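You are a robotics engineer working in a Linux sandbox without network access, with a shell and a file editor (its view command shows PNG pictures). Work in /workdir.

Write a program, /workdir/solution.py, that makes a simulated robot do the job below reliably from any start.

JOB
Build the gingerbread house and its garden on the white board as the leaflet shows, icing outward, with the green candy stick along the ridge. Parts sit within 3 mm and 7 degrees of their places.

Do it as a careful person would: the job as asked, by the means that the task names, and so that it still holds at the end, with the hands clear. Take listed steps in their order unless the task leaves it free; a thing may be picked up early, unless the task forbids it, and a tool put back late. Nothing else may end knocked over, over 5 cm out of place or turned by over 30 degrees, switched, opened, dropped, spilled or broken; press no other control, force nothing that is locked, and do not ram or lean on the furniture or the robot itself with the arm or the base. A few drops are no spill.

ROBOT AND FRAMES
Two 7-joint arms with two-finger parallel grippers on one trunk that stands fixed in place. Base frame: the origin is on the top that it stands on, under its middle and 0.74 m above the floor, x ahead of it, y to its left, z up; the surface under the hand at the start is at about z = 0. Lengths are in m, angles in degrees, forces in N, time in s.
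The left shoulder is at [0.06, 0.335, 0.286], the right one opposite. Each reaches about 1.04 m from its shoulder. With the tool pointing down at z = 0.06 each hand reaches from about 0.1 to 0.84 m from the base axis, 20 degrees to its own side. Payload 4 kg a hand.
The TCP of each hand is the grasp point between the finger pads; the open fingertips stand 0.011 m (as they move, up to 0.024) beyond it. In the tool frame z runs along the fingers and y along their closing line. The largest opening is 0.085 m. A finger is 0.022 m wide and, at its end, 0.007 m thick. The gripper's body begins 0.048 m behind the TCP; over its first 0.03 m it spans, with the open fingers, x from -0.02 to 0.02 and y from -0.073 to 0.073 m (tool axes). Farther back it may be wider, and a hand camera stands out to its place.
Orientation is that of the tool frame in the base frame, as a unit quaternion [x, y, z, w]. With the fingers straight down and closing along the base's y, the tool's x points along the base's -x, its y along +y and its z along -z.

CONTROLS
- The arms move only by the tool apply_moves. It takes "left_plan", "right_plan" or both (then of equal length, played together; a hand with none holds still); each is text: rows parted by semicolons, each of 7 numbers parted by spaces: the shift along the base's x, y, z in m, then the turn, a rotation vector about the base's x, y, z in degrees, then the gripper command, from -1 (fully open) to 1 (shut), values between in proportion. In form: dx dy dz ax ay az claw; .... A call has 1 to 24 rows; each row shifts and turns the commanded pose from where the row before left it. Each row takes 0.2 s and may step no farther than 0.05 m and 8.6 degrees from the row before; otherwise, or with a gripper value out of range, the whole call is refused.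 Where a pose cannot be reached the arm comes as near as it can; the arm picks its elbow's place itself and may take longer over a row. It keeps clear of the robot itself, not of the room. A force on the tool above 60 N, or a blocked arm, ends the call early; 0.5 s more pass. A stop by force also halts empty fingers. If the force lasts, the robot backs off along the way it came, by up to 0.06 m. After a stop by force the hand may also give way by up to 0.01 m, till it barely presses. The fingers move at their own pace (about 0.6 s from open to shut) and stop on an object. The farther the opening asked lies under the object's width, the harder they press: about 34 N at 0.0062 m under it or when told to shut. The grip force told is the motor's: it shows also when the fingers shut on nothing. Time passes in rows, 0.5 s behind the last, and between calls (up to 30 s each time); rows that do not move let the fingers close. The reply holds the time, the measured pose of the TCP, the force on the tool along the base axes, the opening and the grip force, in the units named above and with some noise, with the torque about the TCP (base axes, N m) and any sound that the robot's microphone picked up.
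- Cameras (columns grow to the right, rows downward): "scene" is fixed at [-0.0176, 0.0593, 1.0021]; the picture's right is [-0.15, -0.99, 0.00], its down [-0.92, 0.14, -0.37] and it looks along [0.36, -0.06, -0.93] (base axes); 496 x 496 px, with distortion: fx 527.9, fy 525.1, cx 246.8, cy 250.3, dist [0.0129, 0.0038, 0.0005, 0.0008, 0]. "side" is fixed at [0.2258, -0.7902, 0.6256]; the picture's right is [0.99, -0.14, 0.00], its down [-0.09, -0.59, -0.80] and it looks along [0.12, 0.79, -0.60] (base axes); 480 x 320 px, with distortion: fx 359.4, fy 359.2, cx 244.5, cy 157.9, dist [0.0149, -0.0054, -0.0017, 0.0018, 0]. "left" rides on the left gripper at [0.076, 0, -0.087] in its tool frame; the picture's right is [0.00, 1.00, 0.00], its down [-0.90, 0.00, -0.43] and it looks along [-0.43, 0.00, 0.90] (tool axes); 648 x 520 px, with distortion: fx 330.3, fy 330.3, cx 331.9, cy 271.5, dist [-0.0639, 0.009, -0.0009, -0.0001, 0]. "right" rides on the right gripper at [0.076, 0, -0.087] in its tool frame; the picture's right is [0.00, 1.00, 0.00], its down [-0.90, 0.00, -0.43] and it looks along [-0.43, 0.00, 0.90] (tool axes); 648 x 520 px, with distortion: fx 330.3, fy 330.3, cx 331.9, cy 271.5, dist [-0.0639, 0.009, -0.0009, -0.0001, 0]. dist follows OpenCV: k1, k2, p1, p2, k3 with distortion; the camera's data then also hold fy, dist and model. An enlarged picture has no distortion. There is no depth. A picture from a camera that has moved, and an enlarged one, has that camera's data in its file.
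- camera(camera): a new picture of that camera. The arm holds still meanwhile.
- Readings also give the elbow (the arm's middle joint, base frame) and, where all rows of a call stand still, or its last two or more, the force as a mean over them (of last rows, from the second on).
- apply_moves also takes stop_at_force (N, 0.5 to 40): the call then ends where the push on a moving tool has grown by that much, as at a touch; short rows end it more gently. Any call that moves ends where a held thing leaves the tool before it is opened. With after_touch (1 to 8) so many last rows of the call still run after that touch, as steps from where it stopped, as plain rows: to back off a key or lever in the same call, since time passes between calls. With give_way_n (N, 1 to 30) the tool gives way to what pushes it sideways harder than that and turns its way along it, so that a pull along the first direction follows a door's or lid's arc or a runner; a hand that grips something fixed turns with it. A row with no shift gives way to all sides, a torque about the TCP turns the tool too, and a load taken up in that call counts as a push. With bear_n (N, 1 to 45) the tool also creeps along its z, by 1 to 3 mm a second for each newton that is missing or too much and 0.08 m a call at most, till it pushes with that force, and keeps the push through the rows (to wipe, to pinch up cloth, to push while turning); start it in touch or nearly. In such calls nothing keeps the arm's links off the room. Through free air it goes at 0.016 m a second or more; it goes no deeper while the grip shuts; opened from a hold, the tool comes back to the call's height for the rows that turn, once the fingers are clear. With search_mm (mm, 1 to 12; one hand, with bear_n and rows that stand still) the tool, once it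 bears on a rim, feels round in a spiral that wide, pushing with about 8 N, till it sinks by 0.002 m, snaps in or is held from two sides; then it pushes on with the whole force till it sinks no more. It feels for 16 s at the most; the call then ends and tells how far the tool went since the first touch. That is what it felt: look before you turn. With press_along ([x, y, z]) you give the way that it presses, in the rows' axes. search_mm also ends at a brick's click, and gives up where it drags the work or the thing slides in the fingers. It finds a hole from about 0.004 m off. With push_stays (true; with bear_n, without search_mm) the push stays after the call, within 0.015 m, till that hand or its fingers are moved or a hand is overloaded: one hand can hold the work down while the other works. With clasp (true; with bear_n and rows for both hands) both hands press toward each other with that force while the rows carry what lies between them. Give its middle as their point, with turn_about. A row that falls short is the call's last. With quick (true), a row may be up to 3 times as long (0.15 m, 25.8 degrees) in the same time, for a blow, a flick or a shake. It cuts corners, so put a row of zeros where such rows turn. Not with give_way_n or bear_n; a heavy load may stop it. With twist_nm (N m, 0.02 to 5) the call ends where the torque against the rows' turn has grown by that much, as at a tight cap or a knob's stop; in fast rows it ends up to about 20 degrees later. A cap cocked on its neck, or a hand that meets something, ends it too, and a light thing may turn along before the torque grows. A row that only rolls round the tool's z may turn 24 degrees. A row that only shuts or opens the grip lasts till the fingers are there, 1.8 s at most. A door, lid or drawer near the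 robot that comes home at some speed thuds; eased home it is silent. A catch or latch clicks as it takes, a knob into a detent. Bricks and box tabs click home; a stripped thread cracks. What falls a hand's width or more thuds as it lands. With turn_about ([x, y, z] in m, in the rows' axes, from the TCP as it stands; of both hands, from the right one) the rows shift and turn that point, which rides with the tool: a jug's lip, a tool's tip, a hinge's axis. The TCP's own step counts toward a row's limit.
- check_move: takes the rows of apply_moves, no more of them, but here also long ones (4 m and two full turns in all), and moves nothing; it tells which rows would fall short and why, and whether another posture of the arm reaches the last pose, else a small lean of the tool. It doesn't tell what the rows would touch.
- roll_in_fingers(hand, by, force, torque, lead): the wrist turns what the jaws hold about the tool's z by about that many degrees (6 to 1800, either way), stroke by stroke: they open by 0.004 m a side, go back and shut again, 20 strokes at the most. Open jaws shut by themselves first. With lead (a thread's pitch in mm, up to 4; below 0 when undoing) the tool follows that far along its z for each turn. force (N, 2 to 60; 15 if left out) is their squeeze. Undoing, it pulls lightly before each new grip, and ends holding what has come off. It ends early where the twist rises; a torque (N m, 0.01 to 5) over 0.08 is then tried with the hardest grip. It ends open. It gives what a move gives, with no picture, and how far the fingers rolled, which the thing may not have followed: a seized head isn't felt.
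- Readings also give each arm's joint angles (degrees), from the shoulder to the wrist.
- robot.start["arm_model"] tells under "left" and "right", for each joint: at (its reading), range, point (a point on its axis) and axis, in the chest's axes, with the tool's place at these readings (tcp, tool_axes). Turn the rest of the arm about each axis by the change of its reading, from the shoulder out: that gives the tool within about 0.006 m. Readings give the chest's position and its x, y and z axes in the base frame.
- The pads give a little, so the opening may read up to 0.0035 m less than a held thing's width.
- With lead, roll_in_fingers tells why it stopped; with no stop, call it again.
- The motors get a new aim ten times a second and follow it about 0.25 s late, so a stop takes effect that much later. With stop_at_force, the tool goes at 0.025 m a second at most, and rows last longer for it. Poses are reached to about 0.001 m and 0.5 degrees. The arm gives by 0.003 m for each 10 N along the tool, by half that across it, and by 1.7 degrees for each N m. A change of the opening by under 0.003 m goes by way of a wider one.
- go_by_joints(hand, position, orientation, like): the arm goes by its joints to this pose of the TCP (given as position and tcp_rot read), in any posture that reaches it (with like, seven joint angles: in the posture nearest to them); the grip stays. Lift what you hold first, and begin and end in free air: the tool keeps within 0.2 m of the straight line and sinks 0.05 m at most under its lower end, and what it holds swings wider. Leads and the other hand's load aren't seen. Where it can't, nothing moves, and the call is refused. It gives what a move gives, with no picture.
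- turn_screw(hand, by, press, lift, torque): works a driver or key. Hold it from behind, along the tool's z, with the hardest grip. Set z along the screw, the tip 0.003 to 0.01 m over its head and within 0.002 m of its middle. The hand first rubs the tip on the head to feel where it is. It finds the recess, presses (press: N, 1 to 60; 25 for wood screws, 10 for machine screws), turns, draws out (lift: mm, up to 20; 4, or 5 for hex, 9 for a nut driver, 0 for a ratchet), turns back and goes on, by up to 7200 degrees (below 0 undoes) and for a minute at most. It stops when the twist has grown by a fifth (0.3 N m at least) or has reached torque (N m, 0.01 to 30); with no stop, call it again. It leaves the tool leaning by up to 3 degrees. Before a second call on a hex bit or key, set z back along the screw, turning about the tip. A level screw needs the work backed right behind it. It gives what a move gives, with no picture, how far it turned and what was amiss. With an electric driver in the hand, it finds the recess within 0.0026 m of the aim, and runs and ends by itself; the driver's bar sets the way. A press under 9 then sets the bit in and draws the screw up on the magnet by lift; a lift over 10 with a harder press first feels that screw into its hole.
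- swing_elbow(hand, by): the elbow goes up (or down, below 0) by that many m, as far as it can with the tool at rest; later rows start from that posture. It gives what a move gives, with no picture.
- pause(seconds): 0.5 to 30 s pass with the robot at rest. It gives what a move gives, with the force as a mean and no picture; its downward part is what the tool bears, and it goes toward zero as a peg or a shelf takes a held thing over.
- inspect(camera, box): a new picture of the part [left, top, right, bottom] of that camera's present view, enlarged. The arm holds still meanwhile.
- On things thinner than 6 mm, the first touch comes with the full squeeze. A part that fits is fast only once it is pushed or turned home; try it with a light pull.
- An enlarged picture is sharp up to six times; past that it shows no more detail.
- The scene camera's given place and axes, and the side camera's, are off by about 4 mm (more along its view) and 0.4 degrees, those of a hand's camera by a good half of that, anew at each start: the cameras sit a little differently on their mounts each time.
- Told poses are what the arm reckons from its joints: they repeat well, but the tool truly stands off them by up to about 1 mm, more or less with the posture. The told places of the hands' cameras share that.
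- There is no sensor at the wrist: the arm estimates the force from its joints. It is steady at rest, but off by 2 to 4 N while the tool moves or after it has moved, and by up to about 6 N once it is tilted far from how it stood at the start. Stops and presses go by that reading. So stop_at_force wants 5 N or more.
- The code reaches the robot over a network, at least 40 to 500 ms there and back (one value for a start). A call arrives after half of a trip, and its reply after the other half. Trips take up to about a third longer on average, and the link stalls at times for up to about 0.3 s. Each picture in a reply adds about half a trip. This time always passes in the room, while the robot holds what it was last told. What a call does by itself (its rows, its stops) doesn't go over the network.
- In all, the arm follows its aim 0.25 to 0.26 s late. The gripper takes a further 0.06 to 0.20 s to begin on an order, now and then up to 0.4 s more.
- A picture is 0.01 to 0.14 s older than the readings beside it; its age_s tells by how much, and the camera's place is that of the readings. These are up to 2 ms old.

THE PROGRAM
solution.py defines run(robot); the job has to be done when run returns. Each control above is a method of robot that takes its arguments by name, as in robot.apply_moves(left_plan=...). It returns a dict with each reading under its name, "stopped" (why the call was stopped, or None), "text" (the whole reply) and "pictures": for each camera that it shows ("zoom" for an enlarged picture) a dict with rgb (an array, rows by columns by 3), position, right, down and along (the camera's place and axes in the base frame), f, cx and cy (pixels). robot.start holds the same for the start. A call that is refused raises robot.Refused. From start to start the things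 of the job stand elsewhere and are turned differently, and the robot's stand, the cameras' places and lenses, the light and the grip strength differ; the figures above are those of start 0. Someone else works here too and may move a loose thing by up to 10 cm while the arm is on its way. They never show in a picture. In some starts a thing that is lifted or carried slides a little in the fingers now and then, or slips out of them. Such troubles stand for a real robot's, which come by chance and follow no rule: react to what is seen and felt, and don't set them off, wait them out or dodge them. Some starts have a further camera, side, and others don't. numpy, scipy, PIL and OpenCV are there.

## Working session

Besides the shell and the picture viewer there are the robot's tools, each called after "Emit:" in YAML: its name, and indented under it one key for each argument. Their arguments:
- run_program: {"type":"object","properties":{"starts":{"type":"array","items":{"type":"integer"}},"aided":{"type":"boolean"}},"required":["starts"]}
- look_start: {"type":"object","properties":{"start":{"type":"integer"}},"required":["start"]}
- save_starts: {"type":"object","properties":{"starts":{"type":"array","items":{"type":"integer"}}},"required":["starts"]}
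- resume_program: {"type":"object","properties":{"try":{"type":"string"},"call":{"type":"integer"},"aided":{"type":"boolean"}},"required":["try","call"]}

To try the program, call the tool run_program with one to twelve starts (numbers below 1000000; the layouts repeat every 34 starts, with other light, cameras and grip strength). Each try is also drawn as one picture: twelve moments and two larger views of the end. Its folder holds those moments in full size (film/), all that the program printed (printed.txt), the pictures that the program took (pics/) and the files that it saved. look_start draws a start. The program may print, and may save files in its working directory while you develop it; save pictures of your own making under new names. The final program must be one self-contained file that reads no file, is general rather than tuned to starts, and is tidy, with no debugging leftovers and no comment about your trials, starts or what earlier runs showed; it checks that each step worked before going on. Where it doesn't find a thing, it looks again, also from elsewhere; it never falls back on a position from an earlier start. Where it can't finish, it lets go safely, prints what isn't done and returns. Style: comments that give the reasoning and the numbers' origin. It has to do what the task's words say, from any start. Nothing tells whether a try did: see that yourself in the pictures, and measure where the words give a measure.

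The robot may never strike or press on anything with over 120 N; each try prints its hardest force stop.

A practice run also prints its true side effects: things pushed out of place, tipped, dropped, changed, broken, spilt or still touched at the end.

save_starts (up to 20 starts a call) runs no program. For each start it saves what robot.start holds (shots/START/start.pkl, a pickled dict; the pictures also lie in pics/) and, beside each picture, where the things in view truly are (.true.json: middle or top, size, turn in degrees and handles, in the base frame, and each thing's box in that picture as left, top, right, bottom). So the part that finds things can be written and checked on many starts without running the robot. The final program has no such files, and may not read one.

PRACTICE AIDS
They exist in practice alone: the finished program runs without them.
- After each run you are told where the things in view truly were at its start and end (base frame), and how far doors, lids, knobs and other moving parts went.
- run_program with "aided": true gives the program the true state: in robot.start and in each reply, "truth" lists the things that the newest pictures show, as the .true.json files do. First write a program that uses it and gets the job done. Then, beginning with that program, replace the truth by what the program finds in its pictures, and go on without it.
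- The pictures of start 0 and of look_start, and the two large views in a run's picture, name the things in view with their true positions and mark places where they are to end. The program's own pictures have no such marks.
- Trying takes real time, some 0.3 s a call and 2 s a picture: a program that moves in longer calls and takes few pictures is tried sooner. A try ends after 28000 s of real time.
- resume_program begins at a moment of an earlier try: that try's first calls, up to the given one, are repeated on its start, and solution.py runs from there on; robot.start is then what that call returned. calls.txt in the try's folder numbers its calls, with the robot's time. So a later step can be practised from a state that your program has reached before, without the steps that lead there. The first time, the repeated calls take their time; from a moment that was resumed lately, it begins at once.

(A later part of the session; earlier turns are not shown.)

```bash
cd /workdir; cat src/e_room.py src/f_search.py src/g_kit.py
```

```text
# ---------------------------------------------------------------- the room, and keeping clear of it

class Solids:
    """Boxes, each given as pose, half sizes and a radius by which it is grown on all sides."""

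    def __init__(self, boxes):
        self.T, self.half, self.radius = (np.array(column, float) for column in zip(*boxes))

    def gaps(self, frames, fixed, cap=30.0):
        """The least distance to the fixed solids, for each set of poses that these solids may take."""
        frames = frames.reshape(-1, 4, 4)
        own = np.arange(len(frames)) % len(self.T)
        bounds = (np.linalg.norm(self.half, axis=1) + self.radius)[own] + cap
        # Only pairs count in which the ball around one box comes near the other box.
        centres = np.linalg.inv(fixed.T)[:, :3].astype(np.float32) @ frames[:, :, 3].T.astype(np.float32)
        outside = np.maximum(np.abs(centres) - fixed.half[..., None].astype(np.float32), 0)
        j, i = np.nonzero(np.sqrt((outside * outside).sum(1)) < fixed.radius[:, None] + bounds)
        R, t = fixed.T[j, :3, :3].transpose(0, 2, 1) @ frames[i, :3, :3], centres[j, :, i]
        a, b = fixed.half[j], self.half[own[i]]

        # Two boxes are at least as far apart as their shadows on any axis. The best axis is a face's
        # normal, the cross of two edges, or the line between the nearest corners.
        near = t
        for _ in range(3):
            inner = np.clip(((np.clip(near, -a, a) - t)[:, None] @ R)[:, 0], -b, b)
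            near = t + (R @ inner[..., None])[..., 0]
        mine, theirs = R.transpose(0, 2, 1), np.broadcast_to(np.eye(3), R.shape)
        crosses = np.cross(theirs[:, :, None], mine[:, None]).reshape(-1, 9, 3)
        axes = unit(np.concatenate([theirs, mine, crosses, (near - np.clip(near, -a, a))[:, None]], 1) + 1e-9)
        between = np.abs(axes @ t[..., None]) - np.abs(axes) @ a[..., None] - np.abs(axes @ R) @ b[..., None]
        least = np.full(len(frames) // len(self.T), cap)
        np.minimum.at(least, i // len(self.T), between.max((1, 2)) - fixed.radius[j] - self.radius[own[i]])
        return least


def span(low, high, radius=0.0, T=np.eye(4)):
    return T @ shift(*np.add(low, high) / 2), np.subtract(high, low) / 2, radius


def gripper_boxes(width):
    """The gripper in its tool frame, as measured in pictures; the margins grow towards the wrist."""
    inner, tip = width / 2, finger_tip(width)
    boxes = [span((-20, -38, -80), (20, 38, -47), 2),        # palm
             span((-20, -25, -125), (20, 25, -100), 22),     # body
             span((-60, -20, -122), (-30, 20, -78), 4),      # plug
             span((57, -22, -120), (99, 22, -75), 5),        # camera
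             span((-20, -25, -165), (60, 25, -140), 25),     # wrist flange
             span((0, 0, -310), (0, 0, -170), 56)]           # wrist
    for side in (np.eye(4), turn(z=180)):
        boxes += [span((-11, inner, tip - 37.5), (11, inner + 7, tip - 3), 0, side),
                  span((-8.5, inner, tip - 3), (8.5, inner + 7, tip), 0, side),
                  span((-7.5, inner + 6.5, tip - 45), (7.5, inner + 13, tip - 6.5), 0.3, side),
                  span((-7.5, inner + 6.5, tip - 56), (7.5, inner + 31, tip - 39), 1, side),
                  span((-7.5, 30, -90), (7.5, 66, np.interp(width, (0, 85), (-55, -78))), 2, side)]
        for frame, length, half in finger_links(width):
            boxes.append(span((-half, -6, -6), (half, 6, length + 6), 1, side @ frame))
    return boxes


class Thing:
    """A shape whose pose is given on its base: a rack, the board, a hand, or none for the table."""

    def __init__(self, kind, local, base=None):
        self.kind, self.shape, self.local, self.base = kind, SHAPES[kind], local, base
        self.seat = None  # its place in the leaflet, once it is there

    @property
    def T(self):
        return self.local if self.base is None else self.base.T @ self.local

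    def put(self, T, base=None):
        self.local, self.base = T if base is None else inv(base.T) @ T, base

    def boxes(self, T=None):
        # Only the scene camera measures the leaflet, so it gets a wide margin.
        T = self.T if T is None else T
        return [(T @ frame, half, 12 * (self.kind == "leaflet")) for frame, half in self.shape.boxes]


TABLE = span((-2000, -2000, -100), (2000, 2000, 0))
# The camera post between the arms: its foot, its bracket, and its pole that leans back by 8 degrees.
POST = [span((-20, -20, 0), (20, 20, 15), 40), span((-70, -27, 0), (73, 27, 105), 3),
        span((0, 0, 110), (0, 0, 750), 28, shift(-15) @ turn(y=-8))]
# ---------------------------------------------------------------- finding things without knowing where they are

class Search:
    """Sorts a picture's pixels by colour, and tries poses of a thing against that."""

    def __init__(self, view, hiding):
        """hiding: spheres (centre, radius) that stand for the robot; nothing is known of what they cover."""
        self.view = view
        logs = np.log(cv2.GaussianBlur(view.rgb, (0, 0), 0.7) + 8)
        cloth = (logs[..., 1] - logs[..., 0] > 0.05) & (logs[..., 1] - logs[..., 2] > 0.07)
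        # Colours count relative to the green table, which takes exposure and colour cast out.
        logs -= np.median(logs[cloth], 0) if cloth.sum() > 500 else np.log(vec(*COLOURS["table"]) + 8)
        red, yellow, light = logs[..., 0] - logs[..., 1], logs[..., 1] - logs[..., 2], logs.mean(2)
        classes = {"table": (red < 0.08) & (np.abs(yellow) < 0.12),
                   "white": (red > 0.07) & (red < 0.3) & (yellow < 0.03) & (light > 0.2),
                   "brown": (red > 0.27) & (yellow > 0.06) & (yellow < 0.6),
                   "ginger": (red > 0.46) & (yellow > 0.06) & (yellow < 0.6),
                   "yellow": (red < 0.5) & (red > 0.12) & (yellow > 0.6)}
        # Print, icing and slots leave gaps in a thing's colour; close those of up to 20 mm.
        gap = cv2.getStructuringElement(cv2.MORPH_ELLIPSE, (int(10 * view.f / view.T[2, 3]) * 2 + 1,) * 2)
        for name in ("white", "brown", "ginger"):
            closed = cv2.morphologyEx(classes[name].astype(np.uint8), cv2.MORPH_CLOSE, gap) > 0
            classes[name] = closed & ~classes["table"]
        classes["white or brown"] = classes["white"] | classes["brown"]
        known = np.ones(light.shape, np.uint8)
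        known[[0, -1]] = known[:, [0, -1]] = 0
        for centre, radius in hiding:
            seen = apply(inv(view.T), centre)
            if seen[2] > radius:
                cv2.circle(known, view.pixels(seen).astype(int), int(view.f * radius / seen[2]), 0, -1)
        self.maps = {name: (2 * mask.astype(np.float32) - 1) * known for name, mask in classes.items()}

    def cover(self, things):
        """These things are found, so no other can be where they show."""
        shown = render(self.view, [(t.shape, inv(self.view.T) @ t.T) for t in things])[1] >= 0
        for values in self.maps.values():
            values[shown] = -1

    def at(self, name, points):
        """1 where the points have this colour, -1 where they have another, 0 where they aren't seen."""
        pixels = np.clip(np.round(self.view.project(points)), 0, self.view.size - 1).astype(int)
        return self.maps[name][pixels[..., 1], pixels[..., 0]]

    def scores(self, probes, places):
        """How well each place (x, y, yaw) fits the probes: sets of points with a colour and a weight."""
        c, s = np.cos(np.radians(places[:, 2:])), np.sin(np.radians(places[:, 2:]))
        total = 0
        for (x, y, z), name, weight in ((points.T, name, weight) for points, name, weight in probes):
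            points = np.stack([places[:, :1] + c * x - s * y, places[:, 1:2] + s * x + c * y, z + 0 * c], -1)
            # Points outside the thing can only count against it; else a half hidden thing slides into view.
            total = total + weight * self.at(name, points).clip(-(weight > 0), 1).mean(1)
        return total

    def best(self, probes, pitch, count, allowed=None):
        """The best few places on the table, each well apart from the better ones or turned from them."""
        points, name, _ = probes[0]
        spots = grid(np.arange(-200, 1100, pitch), np.arange(-900, 900, pitch), [0])
        spots = spots[self.at(name, spots + (0, 0, points[:, 2].mean())) >= 0]
        places = (spots[:, None] + grid([0], [0], np.arange(0, 360, 10))).reshape(-1, 3)
        places = places if allowed is None else places[allowed(places)]
        if not len(places):
            return []
        scores = np.concatenate([self.scores(probes, p) for p in np.array_split(places, len(places) // 3000 + 1)])
        found = []
        while len(found) < count and len(places):
            place = places[scores.argmax()]
            far = ((np.linalg.norm(places[:, :2] - place[:2], axis=1) > 3 * pitch)
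                   | (np.cos(np.radians(places[:, 2] - place[2])) < 0.7))
            places, scores = places[far], scores[far]
            for size in (0.4, 0.15):
                tries = place + size * grid(*[range(-2, 3)] * 3) * (pitch, pitch, 10)
                values = self.scores(probes, tries)
                place = tries[values >= values.max() - 0.01].mean(0)
            found.append((values.max(), place))
        return found

    def blobs(self, name):
        """Middles and areas (pixels) of the patches of a colour, the largest first."""
        _, _, stats, middles = cv2.connectedComponentsWithStats((self.maps[name] > 0).astype(np.uint8))
        return sorted(zip(middles[1:], stats[1:, cv2.CC_STAT_AREA]), key=lambda blob: -blob[1])


def grid(*values):
    return np.array(list(itertools.product(*values)), float)


def rectangle_probes(half_x, half_y, T, table_z):
    """Points all over a rectangle, and points just outside it at table_z."""
    inner = grid(np.linspace(5 - half_x, half_x - 5, 7), np.linspace(5 - half_y, half_y - 5, 7), [0])
    ring = grid(np.linspace(-1, 1, 9), np.linspace(-1, 1, 9), [0])
    ring = ring[np.abs(ring).max(1) == 1] * (half_x + 12, half_y + 12, 0) + (0, 0, table_z)
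    return apply(T, inner), apply(T, ring)


def probes_for(thing, parts):
    """What a thing looks like to the search, with the parts that stand on it."""
    if thing.kind == "leaflet":
        inner, ring = rectangle_probes(210, 148.5, turn(x=60) @ shift(y=148.5), 0)
        return [(inner, "white", 1.0), (ring, "white", -0.7)]
    top = shift(z=REST_HEIGHT[thing.kind])
    inner, ring = rectangle_probes(*thing.shape.corners.max(0)[:2], top, -10)
    colour = "brown" if thing.kind != "board" else "white or brown" if parts else "white"
    probes = [(inner, colour, 1.0), (ring, colour, -0.7)]
    plates = [apply(top @ p.local, p.shape.middle + 0.8 * (p.shape.corners[::7] - p.shape.middle))
              for p in parts if p.kind in ("wall", "door gable", "window gable", "roof", "door", "fence")]
    return probes + [(np.concatenate(plates), "ginger", 0.6)] if plates else probes
# ---------------------------------------------------------------- where the parts go, and how they can be held

class Seat:
    """A place for a part on a base (None: the table): its poses there (more than one if it is symmetric),
    for how many mm it is guided on its way in, that way, and how far over its place it is let go."""

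    def __init__(self, name, kind, poses, depth, way=(0, 0, -1), drop=0.0, base="board"):
        self.name, self.kind, self.poses, self.depth = name, kind, poses, depth
        self.way, self.drop, self.base = vec(*way), drop, base


def spun(T, count):
    return [T @ turn(z=360 * k / count) for k in range(count)]


HOUSE = shift(-25, 25)  # the middle of the house on the board
HOLE_DEPTH = 15
HOVER = 22  # a part is lined up this far before the point where its seat begins to guide it


def roof_seat(name, yaw):
    # The lugs are centred 54 mm down the slope, and the holes 36.7 mm over the roof's lower edge.
    slope = HOUSE @ turn(z=yaw) @ SLOPE
    lying = pose(vec((0, 0, -1), (1, 0, 0), (0, -1, 0)), (54 + 36.7, 0, PLATE))
    return Seat(name, "roof", [slope @ lying], 10, -slope[:3, 2])


# The stick lies in the groove between the roofs' upper edges, where there is no room for the fingers.
RIDGE = [HOUSE @ flat(0, 0, yaw, 111.5) @ turn(y=-90) @ shift(z=-65) for yaw in (90, -90)]

# The leaflet's steps in their order, in the board's frame; the front of the house looks along -y.
STEPS = [
    [Seat("left wall", "wall", [flat(-65, 25, -90)], 10), Seat("right wall", "wall", [flat(15, 25, 90)], 10)],
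    [Seat("window gable", "window gable", [flat(-25, 70, 180)], 59),
     Seat("door gable", "door gable", [flat(-25, -20, 0)], 59)],
    [Seat("door", "door", [flat(-25, -30, 0)], 10)],
    [Seat("tabbed tree half", "tabbed tree", spun(shift(86, 35), 2), 10)],
    [Seat("pointed tree half", "pointed tree", spun(flat(86, 35, 90), 2), 62)],
    [roof_seat("left roof", 180), roof_seat("right roof", 0)],
    [Seat("candy stick", "stick", RIDGE, 2, drop=4.5)],
    [Seat("left fence", "fence", spun(shift(-79, -82), 2), 10),
     Seat("right fence", "fence", spun(shift(29, -82), 2), 10)],
    [Seat("left cane", "cane", [flat(-55, -58, 180, -HOLE_DEPTH)], HOLE_DEPTH),
     Seat("right cane", "cane", [flat(5, -58, 0, -HOLE_DEPTH)], HOLE_DEPTH),
     Seat("lollipop", "lollipop", spun(shift(95, -60, -HOLE_DEPTH), 12), HOLE_DEPTH)],
]

ROUND = ("stick", "lollipop")  # their turn about their own axis means nothing
# How the candy lies on a level surface; the lollipop rests on its head and the end of its stick.
LYING = {"stick": [shift(65, 0, 5.5) @ turn(y=-90)], "lollipop": [shift(40, 0, 2.5) @ turn(y=-81)],
         "cane": [shift(50, 0, 4) @ turn(y=-90) @ turn(z=roll) for roll in (90, -90)]}


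def openings_for(kind):
    """The slots and holes in which a part of this kind can stand."""
    corners, seats = SHAPES[kind].corners, []
    bottom = corners[:, 2].min()
    foot = np.abs(corners[corners[:, 2] < bottom + 5, 0]).max()
    for base in SLOTS:
        if kind in LYING:
            depth = HOLE_DEPTH if base == "board" else 18
            seats += [Seat(f"a hole of the {base}", kind, spun(shift(x, y, -depth), 8), depth, base=base)
                      for x, y, radius in HOLES[base] if 0 < radius - foot < 1]
        else:
            seats += [Seat(f"a slot of the {base}", kind, spun(flat(x, y, yaw, 0 if bottom < -5 else -11), 2), 11, base=base)
                      for x, y, yaw, half in SLOTS[base] if half > foot]
    return seats


class Grasp:
    """The tool's pose in a part's frame, the part's width there, and how much less it is liked than the best."""

    def __init__(self, T, width, cost):
        self.T, self.width, self.cost = T, width, cost

    def opening(self, picking):
        return min(self.width + (11 if picking else 6), 85)


def grasps(middle, closing, angle, width, cost, beyond=10):
    """Fingers closing along the part's x or y, leaning by angle from its z, with their tips this far
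    beyond middle. The camera can be on either side."""
    lean = turn(y=angle) if closing == "y" else turn(x=angle) @ turn(z=90)
    T = shift(*middle) @ lean @ DOWN @ shift(z=beyond - finger_tip(width))
    return [Grasp(T @ turn(z=yaw), width, cost) for yaw in (0, 180)]


def fan(middle, closing, angles, width, cost=0.0, beyond=10):
    """Upright is best: the arm reaches that most easily, and the pads then square the part's weight."""
    return [g for a in angles for g in grasps(middle, closing, a, width, cost + abs(a) / 50, beyond)]


def kit_grasps():
    leans, thick = (0, 15, -15, 30, -30, 45, -45, 60, -60), 2 * PLATE
    gables = fan((0, 0, 85), "y", leans, thick)
    for side in (1, -1):
        gables += fan((15 * side, 0, 72), "y", (30 * side, 45 * side, 60 * side), thick, 0.2)
    # The second roof can only be held where it overhangs a gable, with the lower finger clear of the first roof.
    roofs = fan((0, 0, 76), "y", leans, thick)
    for x, z, angle in ((67, 30, 25), (67, 32, 30), (64, 45, 35), (61, 45, 40), (58, 50, 50), (58, 50, 60), (56, 55, 75)):
        for side in (1, -1):
            roofs += grasps((side * x, 0, z), "y", side * angle, thick, 0.4 + angle / 50 + (x - 58) / 8, 0)
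    # No finger fits between the door and its gable, so the door goes in held by its two side edges.
    doors = fan((0, 0, 33), "y", leans, thick) + fan((0, 0, 22), "x", (0, -15, -30, -45), 32, 0.5, 4)
    for angle, z in itertools.product((12, 20, 30, 45), (14, 20)):
        # The pads' nearest corners end 2.2 mm before the gable.
        doors += grasps((0, 4.5 - 11 * np.cos(np.radians(angle)), z), "x", angle, 32, abs(angle - 20) / 50 + z / 100, 0)
    # The fingers must not reach the roofs beside the stick: their lowest corner is 5 mm under its axis.
    sticks = []
    for angle in (35, 45, 55, 70, 90):
        c, s = np.cos(np.radians(angle)), np.sin(np.radians(angle))
        sticks += grasps((0, 0, 78), "y", angle, 11, abs(angle - 50) / 40, (5 - 11 * c) / s)
    # The pads square a lollipop's stick, while its head can pivot between them. They stay 1 mm from the head,
    # and 1.5 mm over the table that it lies on.
    lollipops = []
    for angle, twist in itertools.product((30, 45, 60, 75, 90, 105, 120, 135), (0, 35, -35)):
        lollipops += [Grasp(shift(z=67) @ turn(x=twist) @ g.T, 26, 1.5 + abs(twist) / 70)
                      for g in grasps((0, 0, 0), "y", angle, 26, 0, 5)]
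    for angle, z, beyond in ((45, 31, 1), (52, 35, 2), (60, 38, 3), (68, 40, 4.5), (80, 41, 6), (120, 35, 6), (150, 20, 6)):
        lollipops += grasps((0, 0, z), "y", angle, 5, abs(angle - 60) / 30, beyond)
    # The roof leaves no room for a finger behind a cane, so it goes in held across its hook.
    canes = fan((11, 0, 71), "y", leans, 8) + fan((12.5, 0, 64), "x", (15, -15, 30, -30, 45, -45), 31, 0.3, 8)
    for side in (1, -1):
        canes += grasps((12.5, -6 * side, 64), "x", 4 * side, 31, 0.8, 8)
        # These leave 1.2 mm between the fingers and a table that the cane lies on.
        canes += [g for angle, beyond in ((45, -4.8), (60, -1.7), (90, 2.8))
                  for g in grasps((12.5, 0, 63), "x", angle * side, 31, 1.5, beyond)]
    return {
        # Off its middle, a wall leaves room for the knuckles beside the peak of the gable behind it.
        "wall": [g for x in (0, 26, -26) for g in fan((x, 0, 49), "y", leans, thick, abs(x) / 80)],
        "door gable": gables, "window gable": gables, "roof": roofs, "door": doors,
        "stick": sticks, "lollipop": lollipops,
        # Off its middle, a fence leaves room for the fingers' links beside the roof.
        "fence": ([g for x, z in ((0, 22), (14, 26), (-14, 26)) for g in fan((x, 0, z), "y", leans, thick, abs(x) / 40)]
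                  + fan((0, 0, 22), "x", (0, 20, -20, 35, -35), 56, 1.0, 8)),
        "tabbed tree": fan((0, 0, 48), "y", leans, thick),
        # The fingers come down onto the other half, which is 62 mm high.
        "pointed tree": (fan((0, 0, 64), "y", (0,), thick, 0, 0) + fan((0, 0, 65.5), "y", (15, -15), thick, 0.2, 0)
                         + fan((0, 0, 67.5), "y", (30, -30), thick, 0.4, 0)),
        "cane": canes,
    }


GRASPS = kit_grasps()
```

```bash
cd /workdir; cat src/h_plan.py
```

```text
# ---------------------------------------------------------------- planning

HAND_CAMERA = shift(75.7, 0, -86.7) @ turn(z=90) @ turn(x=-25.5)  # its told place in the tool frame
HANDS_APART = 12
BACK = 60  # the fingers come in, and leave, straight along their own axis over this distance


class Arm:
    """What is known of one arm: its model, its last readings and what it holds."""

    def __init__(self, name, start):
        chest = pose(np.array(start["chest axes"]).T, 1000 * np.array(start["chest position"]))
        self.name, self.chain, self.load = name, Chain(start["arm_model"][name], chest), None
        self.mount_error, self.bias, self.pictures = np.eye(4), np.zeros(3), 0
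        self.read(start)
        x, y, z = self.chain.shoulder
        self.column = [span((x, y, 0), (x, y, z), 50), span((x, y, z), (x, y, z), 68)]
        # Parked, the hand hangs on the far side of its shoulder, above everything on the table.
        out = flat(x, y, 100 * np.sign(y)) @ shift(280, 0, 450)
        postures, _ = self.chain.postures(np.array([out @ turn(z=a) @ DOWN for a in range(0, 360, 10)]), (0,))
        self.parked = postures[np.abs(postures[:, [0, 2, 4, 6]]).sum(1).argmin()]

    def read(self, reply):
        def value(key):
            return np.array(reply[f"{self.name}_{key}"], float)
        self.T = pose(Rotation.from_quat(value("tcp_rot")).as_matrix(), 1000 * value("position") + self.bias)
        self.q, self.width, self.force = value("joint angles"), 1000 * float(value("gripper_width")), value("ft_force")
        self.grip = float(value("grasp_force"))

    def follow(self, camera):
        """The told TCP and the told camera can disagree by 2 mm. All is measured by the camera, so that counts."""
        tool, self.pictures = camera @ inv(HAND_CAMERA), self.pictures + 1
        self.bias += (tool - self.T)[:3, 3] / min(self.pictures, 4)
        self.T = tool

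    def body(self, q, width, load=None):
        """The solids of the gripper, its load and the two long links, and their poses in each posture."""
        T, points, axes = self.chain.forward(q)
        hand = gripper_boxes(width) + (load.boxes(load.local) if load else [])
        links = [span((0, -20, -self.chain.upper + 170), (0, 20, 0), 60), span((0, -12, 0), (0, 12, self.chain.fore), 55)]
        solids = Solids(hand + links)
        elbows = np.tile(np.eye(4), (len(T), 2, 1, 1))
        along = unit(np.diff(points[:, [1, 3, 5]], axis=1))
        hinge = np.broadcast_to(axes[:, 3:4], along.shape)
        elbows[..., :3, :] = np.stack([np.cross(hinge, along), hinge, along, np.broadcast_to(points[:, 3:4], along.shape)], 3)
        return solids, np.concatenate([T[:, None] @ solids.T[:-2], elbows @ solids.T[-2:]], 1)

    def boxes(self, q):
        """The arm as the other one has to see it; the robot itself keeps some 20 mm between the two."""
        solids, frames = self.body(q, self.width, self.load)
        return list(zip(frames[0], solids.half, solids.radius + 20))

    def spheres(self):
        """Balls along the arm, to tell where it hides the table from a camera."""
        points = self.chain.forward(self.q)[1][0]
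        joints = [points[1] * (1, 1, 0), points[1], points[3], points[5], apply(self.T, vec(0, 0, -40))]
        return [(centre, 62) for a, b in zip(joints, joints[1:]) for centre in np.linspace(a, b, 14)]

    def gaps(self, q, fixed, width, load=None):
        solids, frames = self.body(q, width, load)
        return solids.gaps(frames, fixed)

    def easiest(self, tools, count):
        """Up to count postures for each of the tool poses, with the number of the pose that each reaches."""
        q, index = self.chain.postures(tools)
        order = np.lexsort((self.strain(q), index))
        order = order[np.arange(len(order)) - np.searchsorted(index[order], index[order]) < count]
        q, fine = self.chain.refine(q[order], tools[index[order]])
        fine &= self.chain.slack(q) > 5
        return q[fine], index[order][fine]

    def strain(self, q):
        """A cost for postures near a joint's limit, with the wrist straight or behind the post, or the elbow low."""
        _, points, _ = self.chain.forward(q)
        hinge = unit(np.cross(points[:, 3] - points[:, 1], points[:, 5] - points[:, 1]))
        twisted = (np.abs(q[:, [0, 2, 4]]).max(1) - 110).clip(0) / 30 + (60 - points[:, 5, 0]).clip(0) / 100
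        return ((20 - self.chain.slack(q)).clip(0) ** 2 / 100 + (25 - np.abs(q[:, 5])).clip(0) / 12
                + hinge[:, 2] ** 2 + twisted)


def travel(a, b):
    """A cost for going from posture a to posture b."""
    return (np.abs(a - b) * (1, 1, 1, 1, 1, 1, 0.5)).max(-1) / 250


class Stop:
    """One arm at one pose T of a part, with its postures before and after. There it takes the part,
    leaves it at a seat, or offers it to the other arm."""

    def __init__(self, task, arm, grasp, T, cost, before, after, seat=None):
        self.task, self.arm, self.grasp, self.T, self.seat = task, arm, grasp, T, seat
        self.cost, self.before, self.after = cost, before, after


def joined(picks, plans):
    """Puts each pick before the best of the plans that begin with the same arm and grasp.

    A plan is a cost and a list of stops. The result is sorted, the cheapest first.
    """
    groups, found = {}, []
    for cost, stops in plans:
        groups.setdefault((stops[0].arm, stops[0].grasp), []).append((cost, stops[0].before, stops))
    groups = {key: [np.array(column) for column in list(zip(*group))[:2]] + [group] for key, group in groups.items()}
    for pick in picks:
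        if (pick.arm, pick.grasp) in groups:
            costs, befores, group = groups[pick.arm, pick.grasp]
            costs = costs + travel(pick.after, befores) + pick.cost + pick.grasp.cost + travel(pick.arm.q, pick.before)
            found.append((costs.min(), [pick] + group[costs.argmin()][2]))
    return sorted(found, key=lambda plan: plan[0])


class Room:
    """The two arms, the things on the table and the parts of the kit."""

    def __init__(self, start):
        self.arms = [Arm(name, start) for name in HANDS]
        self.things, self.parts = {}, []

    def other(self, arm):
        return self.arms[arm is self.arms[0]]

    def on(self, base):
        return [part for part in self.parts if part.base is base]

    def furniture(self, *without):
        things = [t for t in list(self.things.values()) + self.parts if t not in without and t.base not in self.arms]
        return [TABLE] + POST + self.arms[0].column + self.arms[1].column + [b for t in things for b in t.boxes()]

    def frame(self, seat):
        return self.things[seat.base].T if seat.base else np.eye(4)

    def stops(self, arms, part, poses, depth, choices, seat=None):
        """All ways to take a part from these poses, or to bring it to a seat there, with one of these grasps."""
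        fixed, found = Solids(self.furniture(part)), []
        way = self.frame(seat)[:3, :3] @ seat.way if seat else vec(0, 0, -1)
        outs = [shift(*-way * d) for d in np.linspace(0, depth + HOVER, 4)]
        backs = [shift(z=-d) for d in (0, 6, 15, 30, BACK)]
        pairs = list(itertools.product(choices, poses))
        tools = np.array([T @ grasp.T for grasp, T in pairs])
        gaps = np.empty(len(pairs))
        for width in {grasp.width for grasp in choices}:
            these = np.flatnonzero([grasp.width == width for grasp, _ in pairs])
            opening = pairs[these[0]][0].opening(not seat)
            # The open fingers end where the shut ones will, and come back as they shut.
            sweeps = ((width, outs @ tools[these, None]), (opening, tools[these, None] @ backs))
            each = [(Solids(gripper_boxes(w)), T.reshape(-1, 1, 4, 4)) for w, T in sweeps]
            gaps[these] = np.hstack([s.gaps(T @ s.T, fixed, 6.0).reshape(len(these), -1) for s, T in each]).min(1)
        free = np.flatnonzero(gaps > 0.5)
        for arm in arms if len(free) else ():
            q, index = arm.easiest(tools[free], 3)
            index = free[index]
            (out, fine_out), (back, fine_back) = (arm.chain.refine(q, T, 5) for T in
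                                                  (outs[-1] @ tools[index], tools[index] @ backs[-1]))
            ends = (back, q, out)
            costs = np.max([arm.strain(e) for e in ends], 0) + (4 - gaps[index]).clip(0) ** 2 / 8
            fine = fine_out & fine_back & (np.min([arm.chain.slack(e) for e in ends], 0) > 5) & (costs < 5)
            # The gripper was tried above; here it is the links' turn, and the other arm's.
            others = Solids(self.other(arm).boxes(self.other(arm).parked))
            for e in ends:
                if fine.any():
                    solids, frames = arm.body(e[fine], 20)
                    links = Solids(list(zip(solids.T, solids.half, solids.radius))[-2:])
                    fine[fine] = np.minimum(links.gaps(frames[:, -2:], fixed), solids.gaps(frames, others)) > 0
            task, before, after = ("leave", out, back) if seat else ("take", back, out)
            found += [Stop(task, arm, *pairs[index[k]], costs[k], before[k], after[k], seat) for k in np.flatnonzero(fine)]
        return found

    def picks(self, part, T, choices):
        poses = [T]
        if part.kind in ROUND:
            poses = spun(T, 12) if abs(T[2, 2]) > 0.7 else [level(T) @ turn(z=roll) for roll in (0, 20, -20)]
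        # Far enough up to be out of any slot or hole.
        depth = np.clip(REST_HEIGHT["large rack"] - apply(T, part.shape.corners)[:, 2].min(), 0, 18)
        return self.stops(self.arms, part, poses, depth + 3, choices)

    def placings(self, part, seat, poses, choices):
        """Plans that consist of leaving the held part at the seat."""
        poses = [self.frame(seat) @ shift(*-seat.drop * seat.way) @ T for T in poses]
        return [(stop.cost, [stop]) for stop in self.stops(self.arms, part, poses, seat.depth, choices, seat)]

    def spare_seats(self, part):
        """Where a part can wait to be taken anew: in a free opening or, if it is candy, on the table."""
        seats = openings_for(part.kind)
        if part.kind in LYING:
            spots = np.array([shift(x, y, 0) for x, y, _ in grid(range(150, 520, 40), range(-520, 521, 40), [0])])
            room = Solids([span((0, 0, 0), (0, 0, 100))]).gaps(spots @ shift(z=50), Solids(self.furniture(part)[1:]), 150.0)
            for side in (1, -1):
                spot = spots[np.argmax(room - np.linalg.norm(spots[:, :2, 3] - (300, 200 * side), axis=1) / 4)]
                poses = [T @ lying for T in spun(spot, 8) for lying in LYING[part.kind]]
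                seats.append(Seat("the table", part.kind, poses, 0, drop=2, base=None))
        own = Solids(part.boxes(np.eye(4)))
        for seat in seats:
            others = Solids(self.furniture(part, self.things.get(seat.base))[1:])
            seat.poses = [T for T in seat.poses if own.gaps(self.frame(seat) @ T @ own.T, others)[0] > 8]
        return [seat for seat in seats if seat.poses]

    def regrasps(self, part, plans, choices):
        """Plans that leave the held part at a spare seat, from where one of the given plans takes it on."""
        found, needed = [], list({stops[0].grasp: None for _, stops in plans})
        for seat in self.spare_seats(part) if plans else ():
            for T in seat.poses[:1] if part.kind in ROUND and seat.base else seat.poses:
                for rest, stops in joined(self.picks(part, self.frame(seat) @ T, needed), plans)[:1]:
                    poses = seat.poses if part.kind in ROUND and seat.base else [T]
                    rest += 3 if seat.base == "board" else 1
                    found += [(cost + rest, first + stops) for cost, first in self.placings(part, seat, poses, choices)]
        return found

    def handovers(self, part, giver, grasp, plans):
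        """Plans in which the other hand takes the part out of this one, in free air before the robot."""
        taker, found = self.other(giver), []
        plans = [plan for plan in plans if plan[1][0].arm is taker]
        best = {}
        for cost, stops in plans:
            best[stops[0].grasp] = min(best.get(stops[0].grasp, np.inf), cost + stops[0].grasp.cost)
        giving = Solids([(grasp.T @ T, half, radius) for T, half, radius in gripper_boxes(grasp.opening(False))])
        fixed = Solids(self.furniture(part))
        for second in sorted(best, key=best.get):
            taking = Solids(gripper_boxes(second.opening(True)))
            ways = np.array([second.T @ shift(z=-d) for d in (0, 20, BACK)])
            if taking.gaps(ways[:, None] @ taking.T, giving).min() < HANDS_APART:
                continue
            # Each wrist is on its own arm's side; the pair can still turn about the line between the two.
            across = unit(second.T[:3, 2] - grasp.T[:3, 2]) * np.sign(giver.chain.shoulder[1])
            ahead = unit(np.cross(across, vec(0.3, 0.5, 0.8)))
            pair = inv(pose(np.c_[ahead, across, np.cross(ahead, across)], part.shape.middle))
            poses = np.array([flat(x, 0, yaw, 320) @ turn(y=pitch) @ pair
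                              for x, yaw, pitch in grid((300, 400), (0, 30, -30), range(0, 360, 30))])
            (gives, i), (takes, j) = giver.easiest(poses @ grasp.T, 1), taker.easiest(poses @ second.T, 1)
            both, i, j = np.intersect1d(i, j, return_indices=True)
            gives, takes, poses = gives[i], takes[j], poses[both]
            backs, fine = taker.chain.refine(takes, poses @ ways[-1], 5)
            costs = giver.strain(gives) + np.maximum(taker.strain(takes), taker.strain(backs)) + 1
            for k in np.argsort(costs)[:6]:
                solids, frames = giver.body(gives[k], grasp.width)
                obstacles = Solids(self.furniture(part) + list(zip(frames[0], solids.half, solids.radius)))
                if (fine[k] and solids.gaps(frames, fixed)[0] > 25
                        and taker.gaps(np.array([takes[k], backs[k]]), obstacles, second.width).min() > HANDS_APART):
                    offer = Stop("offer", giver, grasp, poses[k], 0, gives[k], gives[k])
                    take = Stop("take", taker, second, poses[k], costs[k], backs[k], takes[k])
                    found += [(cost, [offer] + stops) for cost, stops in joined([take], plans)]
                    break
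            if len(found) == 3:
                break
        return found

    def plans(self, part, seat):
        """Ever longer plans that bring the part to the seat, as lists with the cheapest first."""
        choices = GRASPS[part.kind]
        if part.base in self.arms:
            arm, held = part.base, Grasp(inv(part.local), part.base.held_width, 0)
            starts, first = [Stop("hold", arm, held, part.T, 0, arm.q, arm.q)], [held]
        else:
            starts = self.picks(part, part.T, choices)
            first = list({stop.grasp: None for stop in starts})
        if not starts:
            return
        yield joined(starts, self.placings(part, seat, seat.poses, first))
        ends = self.placings(part, seat, seat.poses, choices)
        yield joined(starts, self.regrasps(part, ends, first))
        ends += self.regrasps(part, ends, choices)
        best = {(s.arm, s.grasp): None for s in sorted(starts, key=lambda s: s.cost + s.grasp.cost)}
        yield joined(starts, [plan for arm, grasp in list(best)[:6] for plan in self.handovers(part, arm, grasp, ends)])
        yield joined(starts, self.regrasps(part, ends, first))

    def passable(self, part, stops):
        """Whether there are free ways from each stop to the next."""
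        postures, offer = {arm: arm.q for arm in self.arms}, None
        for stop in stops:
            arm, other = stop.arm, self.other(stop.arm)
            boxes = self.furniture(part) + other.boxes(offer.after if offer else other.parked)
            try:
                if stop.task == "take":
                    self.route(arm, postures[arm], stop.before, stop.grasp.opening(True), None, boxes + part.boxes(stop.T))
                elif stop.task != "hold":
                    self.route(arm, postures[arm], stop.before, stop.grasp.width, Thing(part.kind, inv(stop.grasp.T)), boxes)
            except Failed:
                return False
            postures, offer = {arm: stop.after, other: other.parked}, stop if stop.task == "offer" else None
        return True

    def choose(self, parts, seat):
        """The best plan for filling the seat with one of these parts: its cost, the part and the stops.

        A longer plan is only looked for while the shorter ones are awkward.
        """
        options, searches = [], [(part, self.plans(part, seat)) for part in parts]
        for limit in (4, 7, 10, np.inf):
            options += [(cost, part, stops) for part, search in searches for cost, stops in next(search, [])[:5]]
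            options.sort(key=lambda option: option[0])
            while options and options[0][0] < limit:
                if self.passable(*options[0][1:]):
                    return options[0]
                options.pop(0)
        raise Failed("no arm can take it to its place")

    def order(self, seats):
        """The seats of one step, each with the parts to choose from.

        Of two like parts, the first one can be in the way of the second, so all four ways are tried.
        """
        pairs = [(seat, [part for part in self.parts if part.kind == seat.kind]) for seat in seats]
        if len(pairs[0][1]) != 2 or any(part.seat for part in pairs[0][1]):
            return pairs
        options = []
        for two_seats, parts in itertools.product(*(itertools.permutations(two) for two in (seats[:2], pairs[0][1]))):
            before = parts[0].local, parts[0].base
            try:
                cost = self.choose(parts[:1], two_seats[0])[0]
                parts[0].local, parts[0].base = two_seats[0].poses[0], self.things["board"]
                options.append((cost + self.choose(parts[1:], two_seats[1])[0], two_seats, parts))
            except Failed:
                pass
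            parts[0].local, parts[0].base = before
        if options:
            _, two_seats, parts = min(options, key=lambda option: option[0])
            pairs[:2] = (two_seats[0], parts[:1]), (two_seats[1], parts)
        return pairs

    def route(self, arm, start, goal, width, load, boxes):
        """Postures to pass, in straight lines of the joints, on a way from start to goal between the boxes."""
        fixed, ends = Solids(boxes), np.array([start, goal])
        tools = arm.chain.forward(ends)[0]
        end_gaps = arm.gaps(ends, fixed, width, load)

        def free(a, b):
            q = np.linspace(a, b, int(np.abs(a - b).max() / 1.5) + 3)
            # 20 mm of room on the way; less close to an end that has less itself.
            distances = np.linalg.norm(arm.chain.forward(q)[0][:, None, :3, 3] - tools[:, :3, 3], axis=2)
            needed = np.minimum((end_gaps - 1 + 0.1 * distances).min(1), 20)
            return (arm.gaps(q, fixed, width, load) >= needed).all()

        lifts = [shift(z=z) @ shift(*(-back * T[:3, 2])) @ T for T in tools
                 for z, back in ((50, 0), (110, 0), (180, 0), (0, 60), (80, 60))]
        q, good = arm.chain.refine(np.repeat(ends, 5, 0), np.array(lifts), 8)
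        nodes, random = np.vstack([ends, q[good & (arm.chain.slack(q) > 3)]]), np.random.default_rng(0)
        blocked, passed = set(), set()
        for spread in (0, 20, 40, 60, 90):
            if spread:
                more = ends[0] + random.random((60, 1)) * (ends[1] - ends[0]) + random.normal(0, spread, (60, 7)) * 0.6
                more = more[(arm.chain.slack(more) > 5) & (arm.chain.forward(more)[0][:, 2, 3] < 550)]
                nodes = np.vstack([nodes, more[arm.gaps(more, fixed, width, load) > 20]]) if len(more) else nodes
            lengths = np.abs(nodes[:, None] - nodes).max(2) + np.linalg.norm(nodes[:, None] - nodes, axis=2) + 10
            for edge in blocked:
                lengths[edge] = lengths[edge[::-1]] = 0
            for _ in range(150):
                before = dijkstra(lengths, indices=1, return_predecessors=True)[1]
                if before[0] < 0:
                    break
                path = [0]
                while path[-1] != 1:
                    path.append(before[path[-1]])
                for edge in zip(path, path[1:]):
                    if edge not in passed and not free(*nodes[list(edge)]):
                        blocked.add(edge)
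                        lengths[edge] = lengths[edge[::-1]] = 0
                        break
                    passed.add(edge)
                else:
                    return nodes[path]
        raise Failed(f"no free way for the {arm.name} arm")

    def viewpoints(self, arm, target, distance, tilts=(0, 15, 30)):
        """Postures from which the hand's camera sees the target past the fingers, the easiest first."""
        back = shift(*-(HAND_CAMERA[:3, 3] + distance * unit(vec(-0.25, 0, 1))))
        tools = np.array([flat(*target[:2], yaw, target[2]) @ turn(y=tilt) @ DOWN @ back
                          for yaw in range(0, 360, 20) for tilt in tilts])
        q, index = arm.chain.postures(tools, (0, 30, -30))
        q, fine = arm.chain.refine(q, tools[index])
        other = self.other(arm)
        fine &= arm.gaps(q, Solids(self.furniture() + other.boxes(other.parked)), 85, arm.load) > 25
        q = q[fine & (arm.chain.slack(q) > 8)]
        return q[np.argsort(arm.strain(q) + travel(arm.q, q))]


def level(T):
    """The same lying round part, rolled about its axis so that its x points upward."""
    y = unit(np.cross(T[:3, 2], (0, 0, 1)))
    return pose(np.c_[np.cross(y, T[:3, 2]), y, T[:3, 2]], T[:3, 3])
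```

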